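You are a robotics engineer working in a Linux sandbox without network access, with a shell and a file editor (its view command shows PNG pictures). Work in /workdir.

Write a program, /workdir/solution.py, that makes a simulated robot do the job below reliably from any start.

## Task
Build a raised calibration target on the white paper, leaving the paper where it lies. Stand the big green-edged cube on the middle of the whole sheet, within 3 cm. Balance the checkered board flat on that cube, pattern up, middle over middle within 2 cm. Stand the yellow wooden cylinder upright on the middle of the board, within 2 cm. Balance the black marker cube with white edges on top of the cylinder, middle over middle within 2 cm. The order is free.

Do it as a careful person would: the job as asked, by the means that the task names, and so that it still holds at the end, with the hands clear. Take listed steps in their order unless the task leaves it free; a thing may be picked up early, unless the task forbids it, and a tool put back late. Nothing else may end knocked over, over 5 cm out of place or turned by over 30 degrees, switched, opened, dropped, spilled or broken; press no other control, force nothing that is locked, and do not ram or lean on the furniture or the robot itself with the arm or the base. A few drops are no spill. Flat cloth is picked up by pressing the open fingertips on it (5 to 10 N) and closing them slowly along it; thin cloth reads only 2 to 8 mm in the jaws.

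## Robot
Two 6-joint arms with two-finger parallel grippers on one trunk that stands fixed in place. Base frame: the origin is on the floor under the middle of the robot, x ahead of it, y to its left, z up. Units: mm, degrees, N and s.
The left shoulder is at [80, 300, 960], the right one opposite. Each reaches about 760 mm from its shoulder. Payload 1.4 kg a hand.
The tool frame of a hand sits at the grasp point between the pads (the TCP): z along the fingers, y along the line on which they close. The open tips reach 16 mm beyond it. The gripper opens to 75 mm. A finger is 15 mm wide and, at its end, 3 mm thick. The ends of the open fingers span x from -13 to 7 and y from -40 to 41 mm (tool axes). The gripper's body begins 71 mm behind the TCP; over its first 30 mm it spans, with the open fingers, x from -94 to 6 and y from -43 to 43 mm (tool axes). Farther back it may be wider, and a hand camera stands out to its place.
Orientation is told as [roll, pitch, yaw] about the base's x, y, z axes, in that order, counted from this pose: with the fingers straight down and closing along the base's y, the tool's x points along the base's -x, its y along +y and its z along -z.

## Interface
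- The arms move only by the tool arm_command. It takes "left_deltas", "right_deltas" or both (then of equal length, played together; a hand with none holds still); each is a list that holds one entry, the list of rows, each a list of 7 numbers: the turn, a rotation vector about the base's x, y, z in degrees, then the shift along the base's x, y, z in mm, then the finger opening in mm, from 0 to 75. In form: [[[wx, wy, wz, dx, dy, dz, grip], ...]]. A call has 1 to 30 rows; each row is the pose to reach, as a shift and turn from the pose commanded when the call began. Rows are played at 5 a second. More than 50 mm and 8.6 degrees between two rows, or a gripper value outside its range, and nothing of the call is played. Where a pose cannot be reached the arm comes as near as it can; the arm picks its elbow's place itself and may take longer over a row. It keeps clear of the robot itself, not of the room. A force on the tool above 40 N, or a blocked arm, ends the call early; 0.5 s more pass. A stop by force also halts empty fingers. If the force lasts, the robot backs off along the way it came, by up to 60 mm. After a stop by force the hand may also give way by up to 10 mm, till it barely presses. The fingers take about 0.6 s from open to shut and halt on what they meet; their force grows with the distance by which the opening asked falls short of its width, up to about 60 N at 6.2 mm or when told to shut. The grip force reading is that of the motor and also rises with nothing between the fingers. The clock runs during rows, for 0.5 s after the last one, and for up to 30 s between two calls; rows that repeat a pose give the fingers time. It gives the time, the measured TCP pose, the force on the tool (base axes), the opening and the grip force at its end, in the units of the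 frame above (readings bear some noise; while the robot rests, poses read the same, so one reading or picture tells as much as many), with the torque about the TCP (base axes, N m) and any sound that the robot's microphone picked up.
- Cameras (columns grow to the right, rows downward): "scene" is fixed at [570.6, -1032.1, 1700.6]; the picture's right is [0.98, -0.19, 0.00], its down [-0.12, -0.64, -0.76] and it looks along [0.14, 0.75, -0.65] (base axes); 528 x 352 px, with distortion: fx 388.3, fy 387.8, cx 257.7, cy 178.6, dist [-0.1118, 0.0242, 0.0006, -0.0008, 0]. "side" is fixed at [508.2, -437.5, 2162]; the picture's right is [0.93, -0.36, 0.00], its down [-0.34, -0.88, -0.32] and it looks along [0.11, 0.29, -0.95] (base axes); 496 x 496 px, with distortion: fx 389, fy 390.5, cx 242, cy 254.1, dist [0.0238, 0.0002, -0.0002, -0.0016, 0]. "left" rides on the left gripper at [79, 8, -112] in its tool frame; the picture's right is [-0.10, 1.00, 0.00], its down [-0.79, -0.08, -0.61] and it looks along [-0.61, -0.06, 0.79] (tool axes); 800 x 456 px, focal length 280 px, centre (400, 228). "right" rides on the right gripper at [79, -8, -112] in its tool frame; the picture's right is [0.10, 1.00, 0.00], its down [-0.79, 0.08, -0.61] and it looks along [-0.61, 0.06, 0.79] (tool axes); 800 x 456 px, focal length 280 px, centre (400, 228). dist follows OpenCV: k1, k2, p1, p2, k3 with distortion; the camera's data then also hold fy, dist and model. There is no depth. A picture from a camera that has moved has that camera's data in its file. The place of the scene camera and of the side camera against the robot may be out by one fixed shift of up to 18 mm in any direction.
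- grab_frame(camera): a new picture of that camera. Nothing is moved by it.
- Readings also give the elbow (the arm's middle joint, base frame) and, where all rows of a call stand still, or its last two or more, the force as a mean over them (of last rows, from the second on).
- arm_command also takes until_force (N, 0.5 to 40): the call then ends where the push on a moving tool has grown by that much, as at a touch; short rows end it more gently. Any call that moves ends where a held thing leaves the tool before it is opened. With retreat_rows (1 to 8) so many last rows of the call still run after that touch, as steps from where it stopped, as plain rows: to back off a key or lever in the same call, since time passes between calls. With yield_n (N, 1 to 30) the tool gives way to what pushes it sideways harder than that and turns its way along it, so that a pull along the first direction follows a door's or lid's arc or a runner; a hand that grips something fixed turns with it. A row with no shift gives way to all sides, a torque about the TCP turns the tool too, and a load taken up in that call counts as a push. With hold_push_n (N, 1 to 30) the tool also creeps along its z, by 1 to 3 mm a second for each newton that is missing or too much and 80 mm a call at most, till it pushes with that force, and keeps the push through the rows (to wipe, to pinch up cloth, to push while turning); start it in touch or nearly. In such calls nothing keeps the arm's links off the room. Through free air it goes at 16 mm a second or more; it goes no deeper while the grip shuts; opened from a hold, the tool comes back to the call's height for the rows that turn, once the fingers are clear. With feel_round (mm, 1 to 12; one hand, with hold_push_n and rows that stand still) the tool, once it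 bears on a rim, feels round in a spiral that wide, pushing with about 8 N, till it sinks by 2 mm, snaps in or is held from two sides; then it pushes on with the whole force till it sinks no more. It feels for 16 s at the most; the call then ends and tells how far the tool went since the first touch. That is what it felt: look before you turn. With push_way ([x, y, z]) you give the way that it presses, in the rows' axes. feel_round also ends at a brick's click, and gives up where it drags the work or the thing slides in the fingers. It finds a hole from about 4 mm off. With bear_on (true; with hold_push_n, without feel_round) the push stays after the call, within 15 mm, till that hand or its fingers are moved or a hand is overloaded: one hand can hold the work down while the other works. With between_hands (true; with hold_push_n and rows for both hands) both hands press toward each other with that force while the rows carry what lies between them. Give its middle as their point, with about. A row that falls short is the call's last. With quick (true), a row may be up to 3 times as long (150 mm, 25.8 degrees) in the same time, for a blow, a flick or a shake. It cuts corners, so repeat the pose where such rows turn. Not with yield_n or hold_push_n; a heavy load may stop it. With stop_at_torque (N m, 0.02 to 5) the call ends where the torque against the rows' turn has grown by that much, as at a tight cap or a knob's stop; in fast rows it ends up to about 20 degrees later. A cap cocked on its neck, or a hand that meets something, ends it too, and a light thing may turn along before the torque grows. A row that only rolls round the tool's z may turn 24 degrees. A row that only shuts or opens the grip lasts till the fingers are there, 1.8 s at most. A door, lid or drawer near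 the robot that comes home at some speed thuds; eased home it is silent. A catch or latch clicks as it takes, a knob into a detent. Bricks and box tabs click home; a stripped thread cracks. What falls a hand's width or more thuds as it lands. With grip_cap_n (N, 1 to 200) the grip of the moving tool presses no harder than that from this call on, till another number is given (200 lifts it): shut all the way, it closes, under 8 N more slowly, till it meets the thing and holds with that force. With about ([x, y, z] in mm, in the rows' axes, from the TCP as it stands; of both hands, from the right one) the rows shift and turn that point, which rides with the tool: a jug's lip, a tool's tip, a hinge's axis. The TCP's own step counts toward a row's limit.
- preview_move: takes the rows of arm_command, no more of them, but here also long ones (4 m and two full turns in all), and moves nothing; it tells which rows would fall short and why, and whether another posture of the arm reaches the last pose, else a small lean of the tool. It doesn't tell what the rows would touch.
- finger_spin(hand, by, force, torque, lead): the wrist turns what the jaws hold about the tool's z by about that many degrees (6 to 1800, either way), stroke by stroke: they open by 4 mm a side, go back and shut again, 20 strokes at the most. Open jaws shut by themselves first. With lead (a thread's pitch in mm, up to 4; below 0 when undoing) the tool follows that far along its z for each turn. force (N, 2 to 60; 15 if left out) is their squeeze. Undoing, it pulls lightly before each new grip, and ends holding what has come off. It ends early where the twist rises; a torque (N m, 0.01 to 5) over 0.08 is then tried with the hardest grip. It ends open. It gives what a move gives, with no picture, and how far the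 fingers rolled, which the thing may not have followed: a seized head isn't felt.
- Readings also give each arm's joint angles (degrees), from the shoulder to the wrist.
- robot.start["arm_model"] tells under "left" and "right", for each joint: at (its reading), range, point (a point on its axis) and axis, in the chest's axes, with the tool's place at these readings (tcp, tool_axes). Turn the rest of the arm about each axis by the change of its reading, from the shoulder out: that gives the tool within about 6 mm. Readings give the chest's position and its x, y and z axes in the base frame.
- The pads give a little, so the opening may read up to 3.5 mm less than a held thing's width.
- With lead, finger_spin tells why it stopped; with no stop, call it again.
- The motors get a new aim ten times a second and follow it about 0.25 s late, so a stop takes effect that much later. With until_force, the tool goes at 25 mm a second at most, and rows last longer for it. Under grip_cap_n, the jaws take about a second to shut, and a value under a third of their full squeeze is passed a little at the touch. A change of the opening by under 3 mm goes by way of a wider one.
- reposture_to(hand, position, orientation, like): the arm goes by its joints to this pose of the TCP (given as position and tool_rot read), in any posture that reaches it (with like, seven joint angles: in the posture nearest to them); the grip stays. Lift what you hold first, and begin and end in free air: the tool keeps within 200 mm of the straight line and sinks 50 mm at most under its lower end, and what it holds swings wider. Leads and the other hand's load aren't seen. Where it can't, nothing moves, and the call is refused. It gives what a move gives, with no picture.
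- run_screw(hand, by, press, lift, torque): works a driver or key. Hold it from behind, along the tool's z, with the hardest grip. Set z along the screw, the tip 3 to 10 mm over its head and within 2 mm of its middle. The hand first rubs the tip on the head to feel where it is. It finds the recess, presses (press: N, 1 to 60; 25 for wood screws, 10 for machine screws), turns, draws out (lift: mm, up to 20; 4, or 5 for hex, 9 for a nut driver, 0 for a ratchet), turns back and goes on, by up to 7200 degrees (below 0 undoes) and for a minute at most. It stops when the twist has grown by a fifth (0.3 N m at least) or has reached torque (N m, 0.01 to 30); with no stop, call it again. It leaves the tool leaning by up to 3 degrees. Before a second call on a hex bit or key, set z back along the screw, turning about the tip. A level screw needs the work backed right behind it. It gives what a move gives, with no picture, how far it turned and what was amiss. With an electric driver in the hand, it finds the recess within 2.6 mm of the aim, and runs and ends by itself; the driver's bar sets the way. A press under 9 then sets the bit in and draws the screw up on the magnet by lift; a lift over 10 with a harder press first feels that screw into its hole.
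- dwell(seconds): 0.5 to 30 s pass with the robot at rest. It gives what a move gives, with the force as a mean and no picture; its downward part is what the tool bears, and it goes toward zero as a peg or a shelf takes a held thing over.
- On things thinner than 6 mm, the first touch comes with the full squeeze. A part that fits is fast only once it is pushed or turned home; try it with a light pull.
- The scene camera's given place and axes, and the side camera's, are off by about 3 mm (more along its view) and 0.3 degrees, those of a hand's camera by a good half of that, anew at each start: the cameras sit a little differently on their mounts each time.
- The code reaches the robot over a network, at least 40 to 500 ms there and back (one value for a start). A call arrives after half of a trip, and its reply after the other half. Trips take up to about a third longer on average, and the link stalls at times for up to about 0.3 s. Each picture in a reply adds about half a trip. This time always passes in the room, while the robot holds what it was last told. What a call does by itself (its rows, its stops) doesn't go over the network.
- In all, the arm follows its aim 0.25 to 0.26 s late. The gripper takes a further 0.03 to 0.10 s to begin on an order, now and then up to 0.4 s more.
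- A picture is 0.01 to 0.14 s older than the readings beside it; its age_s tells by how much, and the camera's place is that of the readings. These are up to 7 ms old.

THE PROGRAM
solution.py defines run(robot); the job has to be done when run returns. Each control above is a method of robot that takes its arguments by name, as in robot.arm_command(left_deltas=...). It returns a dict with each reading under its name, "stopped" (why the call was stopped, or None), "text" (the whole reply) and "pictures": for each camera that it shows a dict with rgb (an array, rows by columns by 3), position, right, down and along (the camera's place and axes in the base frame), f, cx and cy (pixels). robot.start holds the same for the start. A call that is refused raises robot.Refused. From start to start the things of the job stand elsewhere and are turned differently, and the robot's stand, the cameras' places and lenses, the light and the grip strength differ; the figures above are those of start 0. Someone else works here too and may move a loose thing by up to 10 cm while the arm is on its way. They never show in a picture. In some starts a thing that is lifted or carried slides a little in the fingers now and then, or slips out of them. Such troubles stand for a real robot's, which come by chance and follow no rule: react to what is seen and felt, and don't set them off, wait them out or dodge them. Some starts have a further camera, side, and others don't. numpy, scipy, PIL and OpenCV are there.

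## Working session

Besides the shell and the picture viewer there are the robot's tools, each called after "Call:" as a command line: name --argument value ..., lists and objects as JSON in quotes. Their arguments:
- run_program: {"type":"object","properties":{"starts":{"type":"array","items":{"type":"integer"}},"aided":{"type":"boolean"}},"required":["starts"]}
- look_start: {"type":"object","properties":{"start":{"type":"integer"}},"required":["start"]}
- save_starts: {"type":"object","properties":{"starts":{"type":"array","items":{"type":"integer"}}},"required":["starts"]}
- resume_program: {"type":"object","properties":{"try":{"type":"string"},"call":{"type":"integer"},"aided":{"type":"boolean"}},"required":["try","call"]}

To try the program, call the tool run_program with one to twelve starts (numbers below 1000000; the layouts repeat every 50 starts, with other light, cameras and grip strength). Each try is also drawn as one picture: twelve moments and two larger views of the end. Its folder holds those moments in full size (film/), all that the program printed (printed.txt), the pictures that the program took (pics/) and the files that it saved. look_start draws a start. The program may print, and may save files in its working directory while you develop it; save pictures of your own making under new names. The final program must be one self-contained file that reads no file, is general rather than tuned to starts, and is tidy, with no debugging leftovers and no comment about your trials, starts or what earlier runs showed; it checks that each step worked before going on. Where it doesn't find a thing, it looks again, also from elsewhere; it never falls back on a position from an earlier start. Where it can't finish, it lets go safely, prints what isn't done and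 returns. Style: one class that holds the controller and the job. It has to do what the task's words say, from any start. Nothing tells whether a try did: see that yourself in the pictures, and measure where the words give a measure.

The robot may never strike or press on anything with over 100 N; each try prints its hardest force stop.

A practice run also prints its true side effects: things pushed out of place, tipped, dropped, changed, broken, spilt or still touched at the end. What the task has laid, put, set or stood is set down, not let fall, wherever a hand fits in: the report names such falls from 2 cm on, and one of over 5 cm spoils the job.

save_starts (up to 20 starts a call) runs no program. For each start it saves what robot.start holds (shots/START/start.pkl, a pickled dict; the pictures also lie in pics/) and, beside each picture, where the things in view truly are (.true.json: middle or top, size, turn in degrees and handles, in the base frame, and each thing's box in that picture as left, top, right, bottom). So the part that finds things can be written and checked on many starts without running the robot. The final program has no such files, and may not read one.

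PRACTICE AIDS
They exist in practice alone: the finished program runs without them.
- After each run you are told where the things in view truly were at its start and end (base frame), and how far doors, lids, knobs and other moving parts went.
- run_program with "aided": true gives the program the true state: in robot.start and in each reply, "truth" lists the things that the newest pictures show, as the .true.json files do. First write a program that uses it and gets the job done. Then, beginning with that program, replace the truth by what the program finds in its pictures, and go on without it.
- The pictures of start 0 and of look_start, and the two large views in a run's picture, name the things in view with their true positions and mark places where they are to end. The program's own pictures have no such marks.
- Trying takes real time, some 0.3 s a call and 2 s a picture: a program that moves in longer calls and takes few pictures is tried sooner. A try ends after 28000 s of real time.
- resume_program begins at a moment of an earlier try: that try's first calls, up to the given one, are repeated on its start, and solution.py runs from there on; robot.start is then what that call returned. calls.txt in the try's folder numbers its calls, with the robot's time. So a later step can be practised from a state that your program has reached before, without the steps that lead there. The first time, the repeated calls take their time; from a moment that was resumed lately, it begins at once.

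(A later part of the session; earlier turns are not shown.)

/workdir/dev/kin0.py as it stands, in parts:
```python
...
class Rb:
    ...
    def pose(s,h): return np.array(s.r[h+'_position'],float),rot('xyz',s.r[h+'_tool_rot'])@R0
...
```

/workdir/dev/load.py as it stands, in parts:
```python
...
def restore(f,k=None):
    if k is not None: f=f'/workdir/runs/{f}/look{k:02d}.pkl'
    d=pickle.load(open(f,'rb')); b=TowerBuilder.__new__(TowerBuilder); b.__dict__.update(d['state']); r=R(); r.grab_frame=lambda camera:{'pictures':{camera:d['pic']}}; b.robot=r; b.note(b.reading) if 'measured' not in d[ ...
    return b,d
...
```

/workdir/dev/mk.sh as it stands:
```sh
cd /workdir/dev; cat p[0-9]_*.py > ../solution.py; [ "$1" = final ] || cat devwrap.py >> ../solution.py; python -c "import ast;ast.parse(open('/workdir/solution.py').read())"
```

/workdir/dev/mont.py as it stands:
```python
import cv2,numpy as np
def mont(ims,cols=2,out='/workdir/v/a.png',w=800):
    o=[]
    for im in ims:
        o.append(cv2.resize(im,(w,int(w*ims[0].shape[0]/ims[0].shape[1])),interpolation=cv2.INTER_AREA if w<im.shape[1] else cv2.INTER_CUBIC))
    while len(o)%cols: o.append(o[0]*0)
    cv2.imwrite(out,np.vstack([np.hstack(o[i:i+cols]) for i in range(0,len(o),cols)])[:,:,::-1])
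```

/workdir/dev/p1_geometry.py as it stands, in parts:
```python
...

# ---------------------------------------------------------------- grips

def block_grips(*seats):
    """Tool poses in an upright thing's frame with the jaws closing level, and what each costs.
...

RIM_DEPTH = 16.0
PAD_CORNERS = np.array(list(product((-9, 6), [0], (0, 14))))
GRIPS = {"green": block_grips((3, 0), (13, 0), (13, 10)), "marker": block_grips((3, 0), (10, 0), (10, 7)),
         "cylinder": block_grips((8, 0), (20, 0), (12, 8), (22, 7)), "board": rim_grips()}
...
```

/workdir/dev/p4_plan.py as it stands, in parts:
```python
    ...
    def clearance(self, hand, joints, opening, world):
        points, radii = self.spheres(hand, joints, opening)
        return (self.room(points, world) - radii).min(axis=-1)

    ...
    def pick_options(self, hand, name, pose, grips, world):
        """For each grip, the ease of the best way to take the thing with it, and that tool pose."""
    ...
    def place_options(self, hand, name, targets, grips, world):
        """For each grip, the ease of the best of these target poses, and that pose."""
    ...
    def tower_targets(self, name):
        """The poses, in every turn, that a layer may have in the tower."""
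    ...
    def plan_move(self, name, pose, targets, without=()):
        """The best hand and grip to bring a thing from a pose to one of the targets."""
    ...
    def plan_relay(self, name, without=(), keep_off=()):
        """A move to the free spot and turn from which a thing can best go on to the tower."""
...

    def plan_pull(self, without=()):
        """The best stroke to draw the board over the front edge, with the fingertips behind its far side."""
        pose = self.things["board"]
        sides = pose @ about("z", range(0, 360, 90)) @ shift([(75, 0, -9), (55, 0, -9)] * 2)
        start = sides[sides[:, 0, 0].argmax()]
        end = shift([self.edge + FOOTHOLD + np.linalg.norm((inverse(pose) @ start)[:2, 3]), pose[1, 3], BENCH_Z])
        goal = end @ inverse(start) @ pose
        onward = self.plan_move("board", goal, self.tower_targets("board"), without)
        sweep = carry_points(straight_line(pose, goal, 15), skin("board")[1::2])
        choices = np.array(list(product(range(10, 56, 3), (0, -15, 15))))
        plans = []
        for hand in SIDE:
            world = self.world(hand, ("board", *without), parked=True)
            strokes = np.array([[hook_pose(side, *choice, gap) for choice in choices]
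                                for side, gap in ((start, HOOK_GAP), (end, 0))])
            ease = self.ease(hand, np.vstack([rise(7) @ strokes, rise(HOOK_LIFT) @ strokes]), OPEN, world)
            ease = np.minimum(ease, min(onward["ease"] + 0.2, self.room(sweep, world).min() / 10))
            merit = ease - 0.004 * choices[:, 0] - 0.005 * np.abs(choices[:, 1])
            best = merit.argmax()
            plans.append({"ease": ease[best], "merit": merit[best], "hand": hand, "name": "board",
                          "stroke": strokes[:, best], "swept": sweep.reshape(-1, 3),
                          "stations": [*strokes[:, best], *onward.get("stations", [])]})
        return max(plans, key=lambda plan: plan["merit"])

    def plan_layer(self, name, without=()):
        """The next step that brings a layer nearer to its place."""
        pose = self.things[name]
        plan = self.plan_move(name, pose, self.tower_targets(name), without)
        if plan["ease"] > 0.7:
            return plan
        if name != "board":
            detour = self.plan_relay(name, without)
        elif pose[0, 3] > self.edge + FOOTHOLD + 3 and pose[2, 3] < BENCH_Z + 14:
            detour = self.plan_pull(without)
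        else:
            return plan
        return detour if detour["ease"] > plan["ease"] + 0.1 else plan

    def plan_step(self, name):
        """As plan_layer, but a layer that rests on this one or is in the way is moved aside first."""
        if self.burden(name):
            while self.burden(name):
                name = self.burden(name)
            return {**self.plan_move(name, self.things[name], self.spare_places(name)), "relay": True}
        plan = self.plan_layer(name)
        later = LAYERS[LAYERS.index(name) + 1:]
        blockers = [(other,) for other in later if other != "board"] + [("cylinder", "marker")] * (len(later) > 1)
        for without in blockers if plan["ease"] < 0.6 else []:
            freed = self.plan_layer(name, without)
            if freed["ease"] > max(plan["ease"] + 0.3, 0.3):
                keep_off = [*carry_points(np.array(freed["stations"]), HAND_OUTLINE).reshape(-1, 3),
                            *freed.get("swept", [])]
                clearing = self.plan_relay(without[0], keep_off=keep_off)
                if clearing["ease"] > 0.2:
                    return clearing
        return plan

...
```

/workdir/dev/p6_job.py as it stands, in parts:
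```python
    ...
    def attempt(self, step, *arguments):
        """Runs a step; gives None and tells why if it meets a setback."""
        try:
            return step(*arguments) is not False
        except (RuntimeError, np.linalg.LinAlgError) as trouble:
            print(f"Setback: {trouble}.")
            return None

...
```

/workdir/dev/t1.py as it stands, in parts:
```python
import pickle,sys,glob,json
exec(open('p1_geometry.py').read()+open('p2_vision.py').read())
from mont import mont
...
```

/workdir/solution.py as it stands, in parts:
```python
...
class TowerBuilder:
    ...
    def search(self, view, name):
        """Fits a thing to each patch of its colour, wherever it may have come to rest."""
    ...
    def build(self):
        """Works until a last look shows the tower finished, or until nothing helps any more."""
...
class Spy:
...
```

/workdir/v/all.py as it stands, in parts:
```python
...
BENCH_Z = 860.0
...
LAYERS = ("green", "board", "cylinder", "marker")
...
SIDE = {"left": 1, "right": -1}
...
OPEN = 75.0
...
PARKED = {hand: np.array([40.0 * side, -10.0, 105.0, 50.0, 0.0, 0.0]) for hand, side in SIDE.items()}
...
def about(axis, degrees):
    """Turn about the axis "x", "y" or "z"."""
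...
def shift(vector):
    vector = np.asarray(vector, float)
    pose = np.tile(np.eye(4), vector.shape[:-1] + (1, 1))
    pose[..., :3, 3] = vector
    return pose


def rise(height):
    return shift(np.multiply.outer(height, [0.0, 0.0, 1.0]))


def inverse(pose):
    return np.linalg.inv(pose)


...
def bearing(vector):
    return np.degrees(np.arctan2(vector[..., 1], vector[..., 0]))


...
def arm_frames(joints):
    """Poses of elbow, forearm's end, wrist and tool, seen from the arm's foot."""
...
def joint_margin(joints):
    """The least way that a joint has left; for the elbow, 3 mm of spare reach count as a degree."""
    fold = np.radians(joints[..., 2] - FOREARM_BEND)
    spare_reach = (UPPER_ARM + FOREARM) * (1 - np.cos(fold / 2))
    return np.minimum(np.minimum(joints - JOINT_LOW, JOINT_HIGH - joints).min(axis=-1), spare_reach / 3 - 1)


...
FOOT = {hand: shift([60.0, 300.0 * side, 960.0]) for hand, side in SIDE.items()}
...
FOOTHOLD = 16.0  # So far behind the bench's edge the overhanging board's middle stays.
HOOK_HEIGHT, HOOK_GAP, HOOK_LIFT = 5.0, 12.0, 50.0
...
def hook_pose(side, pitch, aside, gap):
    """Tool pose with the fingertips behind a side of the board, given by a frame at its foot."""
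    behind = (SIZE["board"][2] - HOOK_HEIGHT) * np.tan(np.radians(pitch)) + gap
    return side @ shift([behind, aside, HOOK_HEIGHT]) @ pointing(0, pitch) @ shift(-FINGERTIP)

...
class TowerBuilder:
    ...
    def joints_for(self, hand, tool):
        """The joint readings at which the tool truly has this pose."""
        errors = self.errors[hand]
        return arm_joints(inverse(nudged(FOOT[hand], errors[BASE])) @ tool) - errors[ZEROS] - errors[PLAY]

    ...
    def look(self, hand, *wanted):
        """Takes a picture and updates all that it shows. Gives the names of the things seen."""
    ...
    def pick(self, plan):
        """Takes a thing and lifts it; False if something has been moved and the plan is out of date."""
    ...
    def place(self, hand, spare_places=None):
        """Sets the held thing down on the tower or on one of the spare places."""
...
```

```bash
cd /workdir/dev; cat load.py c3.py
```

```text
import pickle,sys,glob,json,time,os
D=os.path.dirname(os.path.abspath(__file__)) if '__file__' in globals() else '/workdir/dev'
exec(compile(''.join(open(f).read() for f in sorted(glob.glob('/workdir/dev/p[0-9]_*.py'))),'/workdir/v/all.py','exec'))
open('/workdir/v/all.py','w').write(''.join(open(f).read() for f in sorted(glob.glob('/workdir/dev/p[0-9]_*.py'))))
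np.set_printoptions(precision=1,suppress=True,linewidth=170)
from mont import mont
def true_things(T):
    o={}
    for t in T:
        n={'calibration board':'board','marker cube':'marker','wooden cylinder':'cylinder','paper sheet':'paper','test cube':'green'}.get(t['name'])
        if n=='green' and t['size'][0]<50: n='blue' if t['size'][0]>35 else None
        if n=='paper':
            c=np.array(t['own_corners']); d=c[1]-c[0]+c[2]-c[3]; o[n]=shift(np.r_[t['centre'][:2],860.25])@about('z',bearing(d))
        elif n: o[n]=shift(t['centre'])@about('z',t.get('yaw',0))
    return o
def layout(n):
    T=[]
    for f in glob.glob(f'/workdir/shots/{n}/pics/*.true.json'):
        j=json.load(open(f)); T+=j if isinstance(j,list) else j.get('things',j.get('truth'))
    return true_things(T)
def draw(rgb,view,things):
    im=cv2.resize(rgb,None,fx=2,fy=2,interpolation=cv2.INTER_CUBIC)
    for n,p in things.items():
        for k,(ch,e) in enumerate(edge_sets(view,n,p)):
            if len(e):
                for u in project(view,e[:,:3])[0]: cv2.circle(im,(int(u[0]*2+1),int(u[1]*2+1)),1,(255,0,0) if k==0 else (0,0,255),-1)
    return im
class R: pass
def restore(f,k=None):
    if k is not None: f=f'/workdir/runs/{f}/look{k:02d}.pkl'
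    d=pickle.load(open(f,'rb')); b=TowerBuilder.__new__(TowerBuilder); b.__dict__.update(d['state']); r=R(); r.grab_frame=lambda camera:{'pictures':{camera:d['pic']}}; b.robot=r; b.note(b.reading) if 'measured' not in d['state'] else 0
    return b,d
def viewof(b,d):
    h=d['hand']; v=b.take_view(h); v['pose']=b.camera(h,b.joints(h),b.errors[h]); v['things']=b.scene(); return v
def crop(v,rgb,n,p,size=520,reach=4,label=''):
    u=project(v,carry_points(p,corners(n)))[0]; c=(u.min(0)+u.max(0))/2; h=np.ptp(u,axis=0).max()/2+14; z=size/2/h
    M=np.array([[z,0,size/2-z*c[0]],[0,z,size/2-z*c[1]]]); im=cv2.warpAffine(rgb,M,(size,size),flags=cv2.INTER_CUBIC)
    for ch,e in edge_sets(v,n,p):
        if len(e):
            f=match_edges(v,ch,e,reach)[0]; px=project(v,e[:,:3])[0]
            for q,o,nn in zip(px,f,e[:,3:5]):
                a=tuple((M@[*q,1]).round().astype(int).tolist()); cv2.circle(im,a,1,(0,0,255) if np.isfinite(o) else (255,0,0),-1)
                if np.isfinite(o): cv2.circle(im,tuple((M@[*(q+nn*o),1]).round().astype(int).tolist()),1,(0,255,0),-1)
    j=judge_pose(v,n,p); cv2.putText(im,'%s s%.2f m%.2f'%(label,j['share'],j['merit']),(4,size-8),0,.6,(255,0,255),2)
    return im
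exec(open('load.py').read())
import re
for r in sorted(glob.glob('/workdir/runs/020_*')):
    M=pickle.load(open(r+'/moves.pkl','rb')); log=open(r+'/log.txt').read()
    looks=[(int(a),int(k)) for a,k in re.findall(r'\[(\d+) \d+s\] look(\d+)',log)]
    for m in M:
        if m['held'] and m['speed']==CARRYING:
            k=min(k for a,k in looks if a>m['n']); b,d=restore(os.path.basename(r),k); h=m['hand']
            if h not in b.held: continue
            b.measured[h]=FOOT[h]@arm_frames(m['path'][0])[-1]; b.held[h]=m['held']; n,g=m['held']
            out=''
            for p in (m['path'],b.route(h,m['path'][-1])):
                T=b.links(h,p)[-1]@inverse(g); z=carry_points(T,corners(n))[...,2].min(1)-BENCH_Z
                w=np.r_[0,np.linalg.norm(np.diff(T[:,:3,3],axis=0),axis=1)]
                out+='  len %4d max %3d min %3d high-way %3d centre-high %3d tilt %2d|'%(w.sum(),z.max(),z.min(),w[z>60].sum(),w[T[:,2,3]-BENCH_Z-SIZE[n][2]/2>80].sum(),max(tilt(likest(n,t,np.eye(4))) for t in T))
            print(os.path.basename(r),'%-8s'%n,out)
```

```bash
cd /workdir/dev; python - <<'E'
s=open('p4_plan.py').read()
old='''        elif pose[0, 3] > self.edge + FOOTHOLD + 3 and pose[2, 3] < BENCH_Z + 14:
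'''
new='''        elif self.may_pull():
'''
assert old in s; s=s.replace(old,new)
old='''    def plan_pull(self, without=()):
'''
new='''    def may_pull(self):
        """Whether the board lies on the bench, farther from the edge than it has to."""
        x, _, z = self.things["board"][:3, 3]
        return x > self.edge + FOOTHOLD + 3 and z < BENCH_Z + 14

    def plan_pull(self, without=()):
'''
assert old in s; s=s.replace(old,new)
old='''        blockers = [(other,) for other in later if other != "board"] + [("cylinder", "marker")] * (len(later) > 1)
'''
new='''        blockers = [(other,) for other in later if other != "board"] + [("cylinder", "marker")] * (len(later) > 1)
        if name == "green" and plan["ease"] < 0.1 and self.may_pull():
            blockers.append(("board",))
'''
assert old in s; s=s.replace(old,new)
old='''                clearing = self.plan_relay(without[0], keep_off=keep_off)
'''
new='''                clearing = self.plan_pull() if "board" in without else self.plan_relay(without[0], keep_off=keep_off)
'''
assert old in s; s=s.replace(old,new)
open('p4_plan.py','w').write(s)
E
cat > c6.py <<'E'
exec(open('load.py').read())
b,d=restore('027_start127',28); b.look(d['hand'],*d['wanted'])
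for h in SIDE: b.measured[h]=FOOT[h]@arm_frames(PARKED[h])[-1]
print({n:p[:3,3] for n,p in b.things.items()},b.edge)
t=time.time(); p=b.plan_step('green'); print(p['name'],p['ease'],'stroke' in p,p['hand'],time.time()-t)
p=b.plan_pull(); print(p['ease'],p['hand'])
for w in [('green',),('cylinder',),('marker',)]: print(w,b.plan_pull(w)['ease'])
E
python c6.py
```

```text
{'marker': array([442.5, 149.5, 885.2]), 'cylinder': array([ 598.1, -117.5,  894.9]), 'paper': array([620. ,  75.2, 860.6]), 'blue': array([ 672.8, -295.1,  879.8]), 'green': array([609.2, 134.7, 890.9]), 'board': array([634.4, -14. , 870. ])} 367.88785534001994
green -0.30131894580555213 False left 2.1766207218170166
-0.05766621466919195 right
('green',) -0.05766621466919195
('cylinder',) -0.05766621466919195
('marker',) -0.05766621466919195
```

```bash
cd /workdir/dev; cat >> c6.py <<'E'
pose=b.things['board']; print('yaw',bearing(pose[:3,0]))
sides = pose @ about("z", range(0, 360, 90)) @ shift([(75, 0, -9), (55, 0, -9)] * 2)
start = sides[sides[:, 0, 0].argmax()]; print(start[:3,3],bearing(start[:3,0]))
for hand in SIDE:
    world=b.world(hand,('board',),parked=True)
    for pitch in (25,40,46,52,55,61,67):
        t=hook_pose(start,pitch,0,HOOK_GAP); q=b.joints_for(hand,rise(7)@t); q2=b.joints_for(hand,rise(50)@t)
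        print(hand,pitch,'margin %.1f %.1f clear %.1f'%(joint_margin(q),joint_margin(q2),b.clearance(hand,q,OPEN,world)),q)
E
python c6.py | tail -16
```

```text
yaw -19.978464981880258
[704.8 -39.6 861.1] -19.978464981880258
left 25 margin -0.3 -0.3 clear -28.9 [-27.3  70.6  23.8  57.9   0.7   7.9]
left 40 margin -0.3 -0.3 clear -11.7 [-27.8  71.5  23.8  42.1   2.8   7.3]
left 46 margin -0.3 -0.3 clear -5.0 [-28.   72.4  23.8  35.3   3.6   6.9]
left 52 margin -0.3 -0.3 clear 1.0 [-28.1  73.6  23.8  28.1   4.3   6.4]
left 55 margin -0.3 -0.3 clear -1.4 [-28.2  74.4  23.8  24.3   4.7   6.1]
left 61 margin -0.3 -0.3 clear -13.5 [-28.4  76.1  23.8  16.5   5.3   5.4]
left 67 margin -0.3 -0.3 clear -27.0 [-28.5  78.3  23.8   8.4   5.9   4.6]
right 25 margin -0.3 -0.3 clear -24.5 [ 22.8  69.5  23.8  64.4 -17.2 -36.2]
right 40 margin -0.3 -0.3 clear -21.7 [ 25.3  70.3  23.8  52.1 -27.8 -34.1]
right 46 margin -0.3 -0.3 clear -25.0 [ 26.3  71.1  23.8  46.3 -32.  -32.4]
right 52 margin -0.3 -0.3 clear -14.0 [ 27.2  72.2  23.8  39.8 -36.  -30.1]
right 55 margin -0.3 -0.3 clear -6.8 [ 27.6  72.9  23.8  36.3 -37.9 -28.7]
right 61 margin -0.3 -0.3 clear -14.0 [ 28.3  74.6  23.8  28.4 -41.5 -25.2]
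right 67 margin -0.3 -0.3 clear -27.2 [ 28.7  76.7  23.8  19.3 -44.6 -20.7]
```

```bash
cd /workdir/dev; cp old3/p4_plan.py p4_plan.py; python - <<'E'
s=open('p1_geometry.py').read()
old='''RIM_DEPTH = 16.0
PAD_CORNERS = np.array(list(product((-9, 6), [0], (0, 14))))
GRIPS ='''
assert old in s; s=s.replace(old,'GRIPS =')
old='''# ---------------------------------------------------------------- grips

'''
new=old+'''RIM_DEPTH = 16.0  # So far inside the board's rim the TCP goes.
PAD_CORNERS = np.array(list(product((-9, 6), [0], (0, 14))))


'''
assert old in s; s=s.replace(old,new)
open('p1_geometry.py','w').write(s)
s=open('p6_job.py').read()
old='except (RuntimeError, np.linalg.LinAlgError) as trouble:'
new='except (RuntimeError, ValueError, cv2.error, self.robot.Refused) as trouble:'
assert old in s; s=s.replace(old,new)
open('p6_job.py','w').write(s)
E
sh mk.sh final; cd ..; python - <<'E'
import ast,re,collections,numpy as np
print(issubclass(np.linalg.LinAlgError,ValueError))
src=open('solution.py').read(); t=ast.parse(src)
uses=collections.Counter(n.id for n in ast.walk(t) if isinstance(n,ast.Name) and isinstance(n.ctx,ast.Load))
attrs=collections.Counter(n.attr for n in ast.walk(t) if isinstance(n,ast.Attribute) and isinstance(n.ctx,ast.Load))
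for n in t.body:
    if isinstance(n,ast.FunctionDef) and not uses[n.name]: print('unused fn',n.name)
    if isinstance(n,ast.Assign):
        for x in ast.walk(n):
            if isinstance(x,ast.Name) and isinstance(x.ctx,ast.Store) and x.id.isupper() and not uses[x.id]: print('unused const',x.id)
    if isinstance(n,ast.ClassDef):
        print('class',n.name)
        for m in n.body:
            if isinstance(m,ast.FunctionDef) and not attrs[m.name]: print('unused method',m.name)
for f in ast.walk(t):
    if isinstance(f,ast.FunctionDef):
        st={x.id for x in ast.walk(f) if isinstance(x,ast.Name) and isinstance(x.ctx,ast.Store)}|{a.arg for a in f.args.args}
        ld={x.id for x in ast.walk(f) if isinstance(x,ast.Name) and isinstance(x.ctx,ast.Load)}
        if st-ld-{'_','self'}: print(f.name,'unused locals',st-ld-{'_','self'})
print(len(src.splitlines()),max(map(len,src.splitlines())))
print([l for l in src.splitlines() if re.search(r'open\(|truth|pickle|sleep|trial|debug|TODO|imwrite',l)])
print(re.findall(r'\n{4,}',src))
E
grep -n "#" solution.py | cut -c1-150
```

```text
True
class TowerBuilder
unused method __init__
unused fn run
1639 120
[]
['\n\n\n\n']
17:# ---------------------------------------------------------------- the things
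32:WEIGHT = {"green": 1.4, "board": 2.0, "cylinder": 0.45, "marker": 1.0}  # N
37:# Where a hand's camera looks first (y counts toward the hand's own side), and where it searches.
41:# ---------------------------------------------------------------- the robot
47:LEAST_FOLD = 10.0  # The elbow is never straightened further.
51:COMPLIANCE = np.array([0.72, 0.72, 0.72, 5.7, 5.7, 5.7])  # degrees per N m
55:BERTH = 28.0  # The room that is left round a travelling hand.
56:ARM_BERTH = 100.0  # The radius of the room that is left to the other arm.
60:# Spheres (x, y, z, radius) in the tool frame; a finger's y counts from its inner face.
74:# How far an arm may be from its readings: joint zeros, base pose, camera mount, joint play.
81:# The filter's state: the errors of both arms, then a small step of each thing's pose.
87:# ---------------------------------------------------------------- poses and kinematics
227:# ---------------------------------------------------------------- shapes
285:# ---------------------------------------------------------------- grips
287:RIM_DEPTH = 16.0  # So far inside the board's rim the TCP goes.
323:FOOTHOLD = 16.0  # So far behind the bench's edge the overhanging board's middle stays.
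325:LAST_PULL = 40.0  # With so much of the pull left, the board is looked at again.
327:SIGHT = np.array([-0.30, 0.0, 0.95])  # Along this the hand camera sees past the fingers.
328:FAST, CARRYING, SLOW, CREEPING = 40.0, 26.0, 12.0, 5.0  # mm a row
347:# ---------------------------------------------------------------- vision
349:# The picture channel in which a thing stands out from the bench, and those that hint at it.
356:VENEER = 5.0  # So far down the bench's front has the colour of its top.
358:# The least error of a fitted pose, and the turns from which a search sets out.
366:# Steps that bring the board's squares onto themselves, and so can deceive a fit.
660:# ---------------------------------------------------------------- the controller and the job
686:    # ------------------------------------------------------------ where the arms are
715:    # ------------------------------------------------------------ where the things are
904:    # ------------------------------------------------------------ room to move
958:    # ------------------------------------------------------------ choosing grips
971:            # The closing jaws turn a lying cylinder straight, so they may meet it askew.
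1120:    # ------------------------------------------------------------ choosing viewpoints and routes
1191:    # ------------------------------------------------------------ moving
1204:            # The robot now counts on from about where the hand is; a load has drawn it down since.
1261:                # Sag under a load can pass for a block; the arm is free if it gets there after all.
1316:    # ------------------------------------------------------------ finding things
1362:    # ------------------------------------------------------------ handling things
1502:    # ------------------------------------------------------------ the job
```

```bash
cd /workdir/dev; python - <<'E'
s=open('p2_vision.py').read(); open('p2_vision.py','w').write(s.rstrip('\n')+'\n')
E
sh mk.sh final; python - <<'E'
import re
s=open('/workdir/solution.py').read(); print(re.findall(r'\n{4,}',s)); i=s.index('the controller and the job'); print(s[i-260:i+120]); print(s[-200:])
E
md5sum ../solution.py
```

```text
[]
 view["pose"][0, 3]) / (view["pose"][2, 3] - BENCH_Z)
    agreed = np.mean(np.abs(samples - edge) < 3) > 0.7 and abs(slant) < 0.9
    return edge + VENEER * max(slant, 0) if agreed else None


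# ---------------------------------------------------------------- the controller and the job

class TowerBuilder:
    """Finds the things, keeps the arms calibrated, and stacks the four 
set <= ALLOWED_OFFSET[name] else "Not done"
                print(f"{verdict}: the {LABEL[name]} is {offset:.0f} mm from the middle of the {below}.")


def run(robot):
    TowerBuilder(robot).build()

bf2a519b493ef890b4a2caca28467038  ../solution.py
```

Call:
run_program --starts '[160,157]'

```text
start 160: the program ran to its end; ended at 330 s after 141 calls; force stops 0; side effects: none; picture: runs/028_start160/film.png
truly, at the start (base frame, mm): test cube middle [429.0, 300.0, 890.0], turned 55.0 degrees; workbench top top [714.0, -80.0, 860.0], turned -90.0 degrees; calibration board middle [499.0, -292.0, 869.0], turned -90.0 degrees; wooden cylinder middle [739.0, -200.0, 895.0], turned 17.0 degrees; marker cube middle [405.0, -62.0, 885.0], turned 69.0 degrees; test cube middle [637.0, -400.0, 880.0], turned -90.0 degrees; paper sheet middle [580.0, -30.0, 860.0], its own corners [[477.0, 113.0, 860.0], [467.0, -166.0, 861.0], [683.0, -173.0, 860.0], [693.0, 106.0, 861.0]], 100% lying open
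truly, at the end (base frame, mm): test cube middle [582.0, -34.0, 890.0], turned -32.0 degrees; workbench top top [714.0, -80.0, 860.0], turned -90.0 degrees; calibration board middle [582.0, -33.0, 929.0], turned -89.0 degrees; wooden cylinder middle [584.0, -31.0, 973.0], turned 83.0 degrees; marker cube middle [587.0, -31.0, 1033.0], turned 129.0 degrees; test cube middle [637.0, -400.0, 880.0], turned -90.0 degrees
truly, parts that move: clear button slides from 0 (shut) to 3 (open) mm: -0 at the start, -0 to -0 on the way, -0 at the end; capture button slides from 0 (shut) to 3 (open) mm: -0 at the start, -0 to -0 on the way, -0 at the end
Done: the green cube is 3 mm from the middle of the paper.
Done: the checkered board is 1 mm from the middle of the green cube.
Done: the cylinder is 4 mm from the middle of the checkered board.
Done: the marker cube is 3 mm from the middle of the cylinder.

start 157: the program ran to its end; ended at 1026 s after 500 calls; force stops 0; side effects: none; picture: runs/028_start157/film.png
truly, at the start (base frame, mm): test cube middle [558.0, 283.0, 890.0], turned -120.0 degrees; workbench top top [864.0, 70.0, 860.0], turned -90.0 degrees; calibration board middle [583.0, -249.0, 869.0], turned -90.0 degrees; wooden cylinder middle [737.0, -51.0, 895.0], turned -26.0 degrees; marker cube middle [566.0, 170.0, 885.0], turned -40.0 degrees; paper sheet middle [730.0, 120.0, 860.0], its own corners [[627.0, 263.0, 860.0], [617.0, -16.0, 861.0], [833.0, -23.0, 860.0], [843.0, 256.0, 861.0]], 100% lying open; test cube middle [775.0, -250.0, 880.0], turned -90.0 degrees
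truly, at the end (base frame, mm): test cube middle [724.0, 121.0, 890.0], turned -122.0 degrees; workbench top top [864.0, 70.0, 860.0], turned -90.0 degrees; calibration board middle [722.0, 123.0, 929.0], turned -24.0 degrees; wooden cylinder middle [725.0, 122.0, 973.0], turned -85.0 degrees; marker cube middle [726.0, 121.0, 1033.0], turned -8.0 degrees
Done: the green cube is 7 mm from the middle of the paper.
Done: the checkered board is 3 mm from the middle of the green cube.
Done: the cylinder is 4 mm from the middle of the checkered board.
Done: the marker cube is 1 mm from the middle of the cylinder.
```

```bash
cd /workdir/runs/028_start157; ls; wc -l calls.txt; sed -n '20,140p' calls.txt | cut -c1-110
```

```text
calls.txt
film
film.png
pics
printed.txt
solution.py
500 calls.txt
20 47.5 s arm_command
21 47.5 s grab_frame
22 52.2 s arm_command
23 55.7 s arm_command
24 55.8 s grab_frame
25 60.1 s arm_command
26 60.9 s arm_command
27 64.7 s arm_command
28 64.8 s grab_frame
29 73.0 s arm_command
30 73.1 s grab_frame
31 79.0 s arm_command
32 79.1 s grab_frame
33 82.6 s arm_command
34 85.2 s arm_command
35 89.7 s arm_command
36 89.7 s grab_frame
37 92.8 s arm_command
38 92.8 s grab_frame
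39 96.2 s arm_command
40 98.2 s arm_command
41 100.6 s arm_command
42 103.6 s arm_command
43 103.7 s grab_frame
44 105.4 s arm_command
45 109.8 s arm_command
46 109.8 s grab_frame
47 113.2 s arm_command
48 113.3 s grab_frame
49 116.7 s arm_command
50 118.6 s arm_command
51 120.4 s arm_command
52 120.5 s grab_frame
53 123.5 s arm_command
54 125.9 s arm_command
55 127.8 s arm_command
56 127.9 s grab_frame
57 131.1 s arm_command
58 131.1 s grab_frame
59 134.8 s arm_command
60 136.8 s arm_command
61 139.3 s arm_command
62 142.3 s arm_command
63 142.4 s grab_frame
64 144.0 s arm_command
65 148.4 s arm_command
66 148.5 s grab_frame
67 152.0 s arm_command
68 152.1 s grab_frame
69 155.2 s arm_command
70 157.1 s arm_command
71 157.2 s grab_frame
72 159.8 s arm_command
73 162.1 s arm_command
74 164.0 s arm_command
75 164.1 s grab_frame
76 167.4 s arm_command
77 167.5 s grab_frame
78 170.8 s arm_command
79 172.8 s arm_command
80 175.4 s arm_command
81 178.4 s arm_command
82 178.5 s grab_frame
83 180.3 s arm_command
84 184.7 s arm_command
85 184.7 s grab_frame
86 188.2 s arm_command
87 188.3 s grab_frame
88 191.8 s arm_command
89 191.8 s grab_frame
90 194.6 s arm_command
91 197.2 s arm_command
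92 202.7 s arm_command
93 202.7 s grab_frame
94 205.9 s arm_command
95 206.0 s grab_frame
96 209.2 s arm_command
97 211.2 s arm_command
98 213.8 s arm_command
99 216.8 s arm_command
100 216.8 s grab_frame
101 218.5 s arm_command
102 220.7 s arm_command
103 220.7 s grab_frame
104 224.0 s arm_command
105 224.0 s grab_frame
106 227.3 s arm_command
107 229.3 s arm_command
108 229.4 s grab_frame
109 232.2 s arm_command
110 234.5 s arm_command
111 236.4 s arm_command
112 236.5 s grab_frame
113 239.6 s arm_command
114 239.7 s grab_frame
115 243.3 s arm_command
116 245.3 s arm_command
117 247.9 s arm_command
118 250.9 s arm_command
119 251.1 s grab_frame
120 252.6 s arm_command
121 257.0 s arm_command
122 257.1 s grab_frame
123 260.4 s arm_command
124 260.5 s grab_frame
125 263.9 s arm_command
126 265.8 s arm_command
127 265.9 s grab_frame
128 268.6 s arm_command
129 270.9 s arm_command
130 276.4 s arm_command
131 276.5 s grab_frame
132 279.8 s arm_command
133 279.9 s grab_frame
134 283.0 s arm_command
135 285.0 s arm_command
136 287.6 s arm_command
137 290.6 s arm_command
138 290.6 s grab_frame
139 292.3 s arm_command
140 296.6 s arm_command
```

View /workdir/runs/028_start157/film.png

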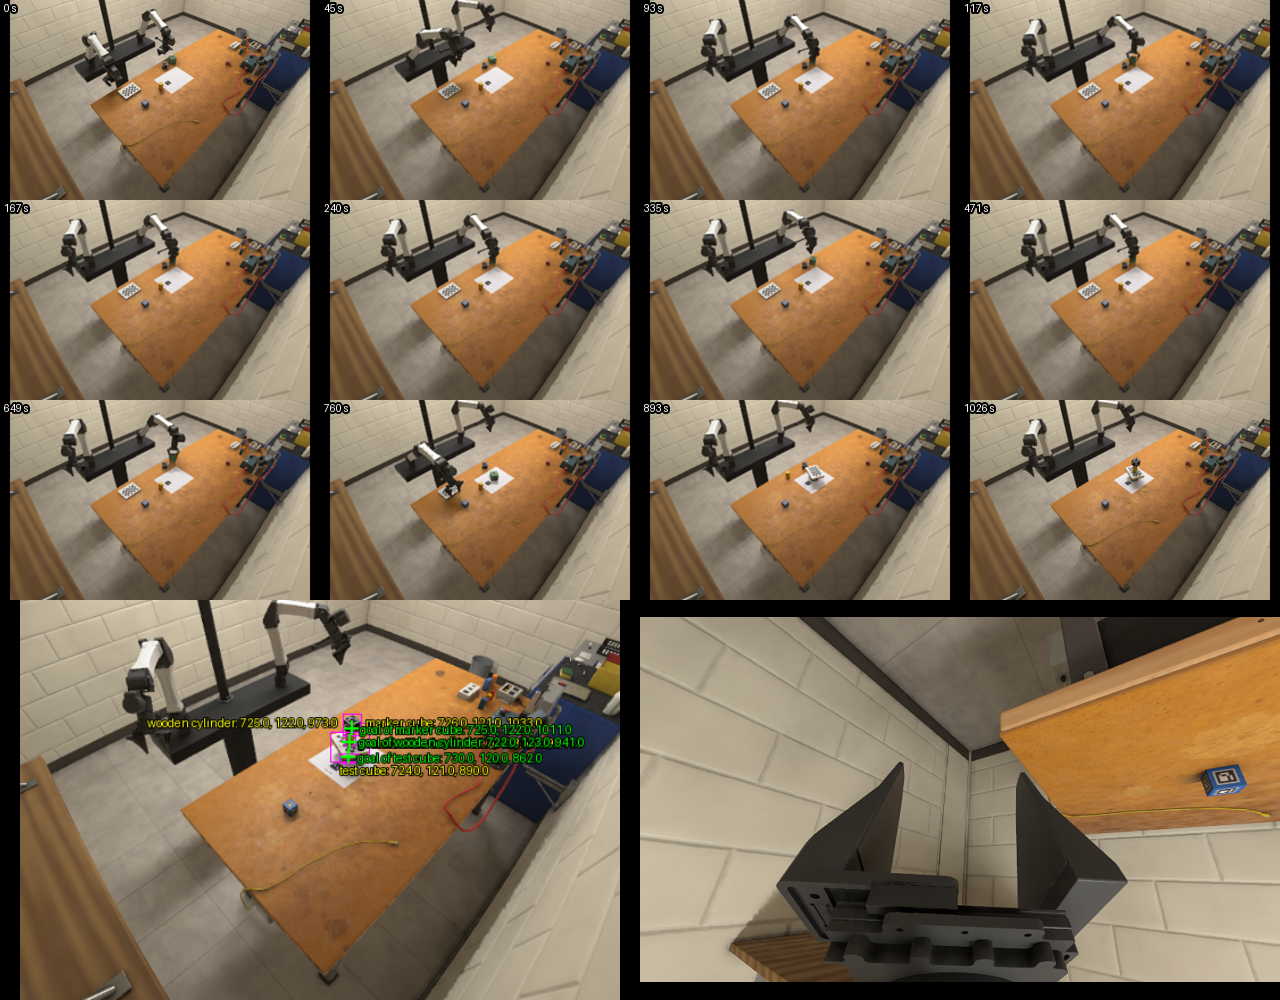

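```bash
cd /workdir/dev; cat > c7.py <<'E'
exec(open('load.py').read())
for dx in (0,3,6,9,12):
    b,d=restore('026_start107',8); b.look(d['hand'],*d['wanted'])
    b.__dict__.setdefault('relays',dict.fromkeys(LAYERS,0))
    for h in SIDE: b.measured[h]=FOOT[h]@arm_frames(PARKED[h])[-1]
    b.things['paper'][0,3]+=dx
    out=''
    for k in range(4):
        direct=b.plan_move('green',b.things['green'],b.tower_targets('green')); p=b.plan_step('green')
        out+=' | direct %.2f chosen %s %s %.2f'%(direct['ease'],p['name'],'relay' if p.get('relay') else 'direct',p['ease'])
        if not p.get('relay'): break
        b.things[p['name']]=p['stations'][1]@inverse(p['grip']); out+=str(b.things[p['name']][:2,3]); b.relays[p['name']]+=1
    print(dx,out)
E
python c7.py
```

```text
0  | direct 0.75 chosen green direct 0.75
3  | direct 0.63 chosen green direct 0.63
6  | direct 0.69 chosen green direct 0.69
9  | direct 0.75 chosen green direct 0.75
12  | direct 0.88 chosen green direct 0.88
```

```bash
cd /workdir/dev; cp ../solution.py final_028.py; sh mk.sh; cat >> ../solution.py <<'E'
class Short(Dev):
    plans=0
    def work(s):
        s.plans+=1
        if s.plans>4: raise KeyboardInterrupt
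        return super().work()
def run(robot):
    try: Short(Spy(robot)).build()
    except KeyboardInterrupt: pass
E
```

```text
(no output)
```

Call:
run_program --starts '[157]' --aided true

```text
start 157: the program ran to its end; ended at 216 s after 99 calls; force stops 0; side effects: none; picture: runs/029_start157/film.png
truly, at the start (base frame, mm): test cube middle [558.0, 283.0, 890.0], turned -120.0 degrees; workbench top top [864.0, 70.0, 860.0], turned -90.0 degrees; calibration board middle [583.0, -249.0, 869.0], turned -90.0 degrees; wooden cylinder middle [737.0, -51.0, 895.0], turned -26.0 degrees; marker cube middle [566.0, 170.0, 885.0], turned -40.0 degrees; paper sheet middle [730.0, 120.0, 860.0], its own corners [[627.0, 263.0, 860.0], [617.0, -16.0, 861.0], [833.0, -23.0, 860.0], [843.0, 256.0, 861.0]], 100% lying open; test cube middle [775.0, -250.0, 880.0], turned -90.0 degrees
truly, at the end (base frame, mm): test cube middle [566.0, 278.0, 890.0], turned 37.0 degrees; workbench top top [864.0, 70.0, 860.0], turned -90.0 degrees; calibration board middle [583.0, -249.0, 869.0], turned -90.0 degrees; wooden cylinder middle [737.0, -51.0, 895.0], turned -26.0 degrees; marker cube middle [566.0, 170.0, 885.0], turned -40.0 degrees; paper sheet middle [730.0, 120.0, 860.0], its own corners [[627.0, 263.0, 860.0], [617.0, -16.0, 861.0], [833.0, -23.0, 860.0], [843.0, 256.0, 861.0]], 100% lying open
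```

```bash
cd /workdir/runs; grep -E "PLAN|look|Setback" 029_start157/log.txt | cut -c1-200
```

```text
[6 14s] look0 l  gre[-1.3 -4.1  0. ] blu
[8 20s] look1 l  pap[-2.6 -4.9  0.3] gre[-2.5 -3.9 -0. ] mar[-2.6 -4.2  0. ] cyl[-2.6 -5.8 -0. ] blu
[10 24s] look2 l  pap[-3.5 -5.1  0.3] boa[-5.2 -6.4  0. ] gre[-2.7 -3.9 -0. ] mar[-3.2 -4.1  0. ] cyl[-4.2 -5.3 -0. ]
[12 31s] look3 l  pap[-4.  -5.   0.4] gre[-3.2 -3.9 -0. ] mar[-3.6 -4.1  0. ]
[15 39s] look4 r  pap boa[-9.2 -2.7  0.1] mar[-7.5 -1.8 -0. ]
[17 42s] look5 r  pap[-8.3 -1.9  0.3] boa[-9.2 -2.4  0.1] mar[-7.9 -1.5  0. ] blu[-8.5 -2.5 -0. ]
[19 45s] look6 r  pap[-8.6 -1.8  0.3] boa[-9.4 -2.2  0.1] gre[-8.3 -1.3  0. ] mar[-8.3 -1.5  0. ] cyl[-8.6 -1.9 -0.1] blu[-8.6 -2.3 -0.1]
[21 48s] look7 r  pap[-8.7 -1.9  0.3] boa[-9.5 -2.3  0.1] blu[-8.4 -2.6 -0.1]
[24 56s] look8 r  pap[-8.7 -1.8  0.3] boa[-9.6 -2.2  0.1] mar[-8.5 -1.5  0. ] blu[-8.5 -2.5 -0.1] edge 469.8
[24 56s] PLAN green relay left ease 0.71 pitch 31 heading -29 offsets [inf inf inf inf] grip [0. 0. 3.]
[28 65s] look9 l  pap[-8.4 -2.3  0.3] gre[-8.  -1.7 -0. ] mar[-8.1 -1.9 -0. ] edge 469.8
[30 72s] look10 l  pap[-8.3 -2.4  0.4] gre[-7.9 -1.8 -0. ] mar[-8.  -1.9 -0. ] edge 470.3
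[32 78s] look11 l  gre[-7.8 -1.9 -0. ] mar[-8. -2. -0.] edge 470.4
[36 88s] look12 l  pap[-8.6 -2.4  0.4] gre[-8.1 -1.6 -0.1]t0/1 mar[-8.3 -1.9 -0. ] grip[ 0.6 -0.6 -0.4 -0.   0.3 -0.1] edge 470.7
[38 91s] look13 l  pap[-8.8 -2.1  0.4] gre[-7.9 -1.6 -0.6] mar[-8.5 -1.7 -0. ] grip[ 0.4  0.1 -0.2 -0.   0.1 -0. ] edge 470.4
[43 102s] look14 l  pap[-8.5 -1.9  0.4] gre[-8.1 -1.7  0. ] mar[-8.2 -1.5 -0. ] edge 470.7
[43 102s] PLAN green relay left ease 0.72 pitch 31 heading 36 offsets [inf inf inf inf] grip [0. 0. 3.]
[46 106s] look15 l  pap[-8.5 -1.7  0.4] gre[-8.2 -1.7  0. ] mar[-8.2 -1.4 -0. ]
[48 109s] look16 l  pap[-8.5 -1.6  0.4] gre[-8.3 -1.5  0. ] mar[-8.2 -1.3 -0. ] edge 470.5
[50 112s] look17 l  pap[-8.5 -1.5  0.4] gre[-8.3 -1.4 -0. ] mar[-8.2 -1.2 -0. ] edge 470.5
[54 124s] look18 l  pap[-8.5 -1.5  0.4] gre[-7.9 -0.4 -0.1]t0/1 grip[ 0.7 -0.3 -0.7 -0.1  0.2  0.2] edge 470.5
[57 128s] look19 l  pap[-8.4 -1.4  0.4] gre[-9.1 -1.3  0.3] grip[-0.  -0.   0.  -0.   0.1  0. ] edge 470.5
[62 140s] look20 l  pap[-8.8 -2.5  0.4] gre[-8.5 -1.5  0. ] mar[-8.5 -2.  -0. ] cyl[-8.9 -2.6 -0.1] edge 469.5
[62 140s] PLAN green relay left ease 0.72 pitch 31 heading 36 offsets [inf inf inf inf] grip [0. 0. 3.]
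[65 146s] look21 l  pap[-8.8 -2.4  0.4] gre[-8.4 -1.6  0. ] mar[-8.6 -2.  -0. ]
[67 149s] look22 l  pap[-8.9 -2.4  0.4] gre[-8.4 -1.7  0. ] mar[-8.6 -2.  -0. ] edge 470.4
[69 152s] look23 l  pap[-8.9 -2.3  0.4] gre[-8.4 -1.6  0. ] mar[-8.6 -1.9 -0. ] edge 469.9
[73 163s] look24 l  pap[-8.8 -2.2  0.4] gre[-8.6 -1.6  0.2] grip[ 1.5 -0.3 -0.4 -0.1  0.1  0.2] edge 470.5
[75 166s] look25 l  pap[-8.9 -2.3  0.4] gre[-8.9 -2.8  0.2] grip[ 0.  -0.  -0.1 -0.   0.   0. ] edge 470.0
[80 177s] look26 l  pap[-9.2 -2.9  0.4] gre[-8.6 -2.3  0. ] mar[-8.8 -2.5 -0. ] cyl[-9.3 -3.1 -0.1] edge 469.5
[80 177s] PLAN green relay left ease 0.73 pitch 31 heading 36 offsets [inf inf inf inf] grip [0. 0. 3.]
[83 183s] look27 l  pap[-9.2 -2.8  0.4] gre[-8.4 -2.6 -0. ] mar[-8.9 -2.4 -0. ]
[85 186s] look28 l  pap[-9.2 -2.8  0.4] gre[-8.4 -2.6 -0. ] mar[-8.9 -2.4 -0. ] edge 470.0
[87 190s] look29 l  pap[-9.2 -2.7  0.4] gre[-8.4 -2.6 -0. ] mar[-8.9 -2.3 -0. ] edge 469.9
[91 200s] look30 l  pap[-9.2 -2.7  0.4] gre[-9.2 -2.7 -0.5]t0/1 grip[-0.7 -0.4 -1.8  0.1 -1.1 -0. ] edge 470.0
[94 206s] look31 l  pap[-9.2 -2.7  0.4] gre[-8.6 -3.3 -0.3]t0/1 grip[-0.  -0.  -0.1  0.  -0.3 -0. ] edge 470.0
[99 216s] look32 l  pap[-9.3 -3.3  0.4] gre[-8.7 -2.   0. ] mar[-8.9 -2.8 -0. ] cyl[-9.5 -3.6 -0.1] edge 469.0
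```

```bash
cd /workdir/dev; cat > c8.py <<'E'
exec(open('load.py').read())
for k in (8,14,20,32):
    b,d=restore('029_start157',k); b.look(d['hand'],*d['wanted'])
    b.__dict__.setdefault('relays',dict.fromkeys(LAYERS,0))
    pose=b.things['green']; T=b.tower_targets('green'); grips,costs=GRIPS['green']
    direct=b.plan_move('green',pose,T); relay=b.plan_relay('green')
    print(k,'direct %.2f'%direct['ease'],direct['grip'][:3,3],'relay %.2f'%relay['ease'],'chosen',b.plan_step('green').get('relay'))
    w=b.world('left',('green',),parked=True); pick=b.pick_options('left','green',pose,grips,w)[0]; place=b.place_options('left','green',T,grips,w)[0]
    e=np.minimum(pick,place); m=e+.1*(pick+place)-costs
    for i in np.argsort(-m)[:4]: print('   ease %.2f pick %.2f place %.2f cost %.2f merit %.2f'%(e[i],pick[i],place[i],costs[i],m[i]),grips[i][:3,3])
E
python c8.py
```

```text
8 direct 0.59 [ 0.  0. 13.] relay 0.71 chosen True
   ease 0.59 pick 1.10 place 0.59 cost 0.08 merit 0.68 [ 0.  0. 13.]
   ease 0.71 pick 1.12 place 0.71 cost 0.28 merit 0.61 [-8.7  0.  18. ]
   ease 0.53 pick 1.12 place 0.53 cost 0.29 merit 0.41 [-9.   0.  17.4]
   ease 0.17 pick 1.06 place 0.17 cost 0.04 merit 0.26 [0. 0. 3.]
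14 direct 0.57 [ 0.  0. 13.] relay 0.72 chosen True
   ease 0.57 pick 1.03 place 0.57 cost 0.08 merit 0.65 [ 0.  0. 13.]
   ease 0.72 pick 1.05 place 0.72 cost 0.28 merit 0.61 [-8.7  0.  18. ]
   ease 0.53 pick 0.92 place 0.53 cost 0.29 merit 0.39 [-9.   0.  17.4]
   ease 0.20 pick 1.01 place 0.20 cost 0.04 merit 0.29 [0. 0. 3.]
20 direct 0.57 [ 0.  0. 13.] relay 0.72 chosen True
   ease 0.57 pick 1.04 place 0.57 cost 0.08 merit 0.65 [ 0.  0. 13.]
   ease 0.72 pick 1.05 place 0.72 cost 0.28 merit 0.62 [-8.7  0.  18. ]
   ease 0.53 pick 0.99 place 0.53 cost 0.29 merit 0.39 [-9.   0.  17.4]
   ease 0.23 pick 1.01 place 0.23 cost 0.04 merit 0.31 [0. 0. 3.]
32 direct 0.57 [ 0.  0. 13.] relay 0.73 chosen True
   ease 0.57 pick 1.04 place 0.57 cost 0.08 merit 0.65 [ 0.  0. 13.]
   ease 0.73 pick 1.05 place 0.73 cost 0.28 merit 0.63 [-8.7  0.  18. ]
   ease 0.53 pick 1.04 place 0.53 cost 0.29 merit 0.40 [-9.   0.  17.4]
   ease 0.22 pick 1.01 place 0.22 cost 0.04 merit 0.30 [0. 0. 3.]
```

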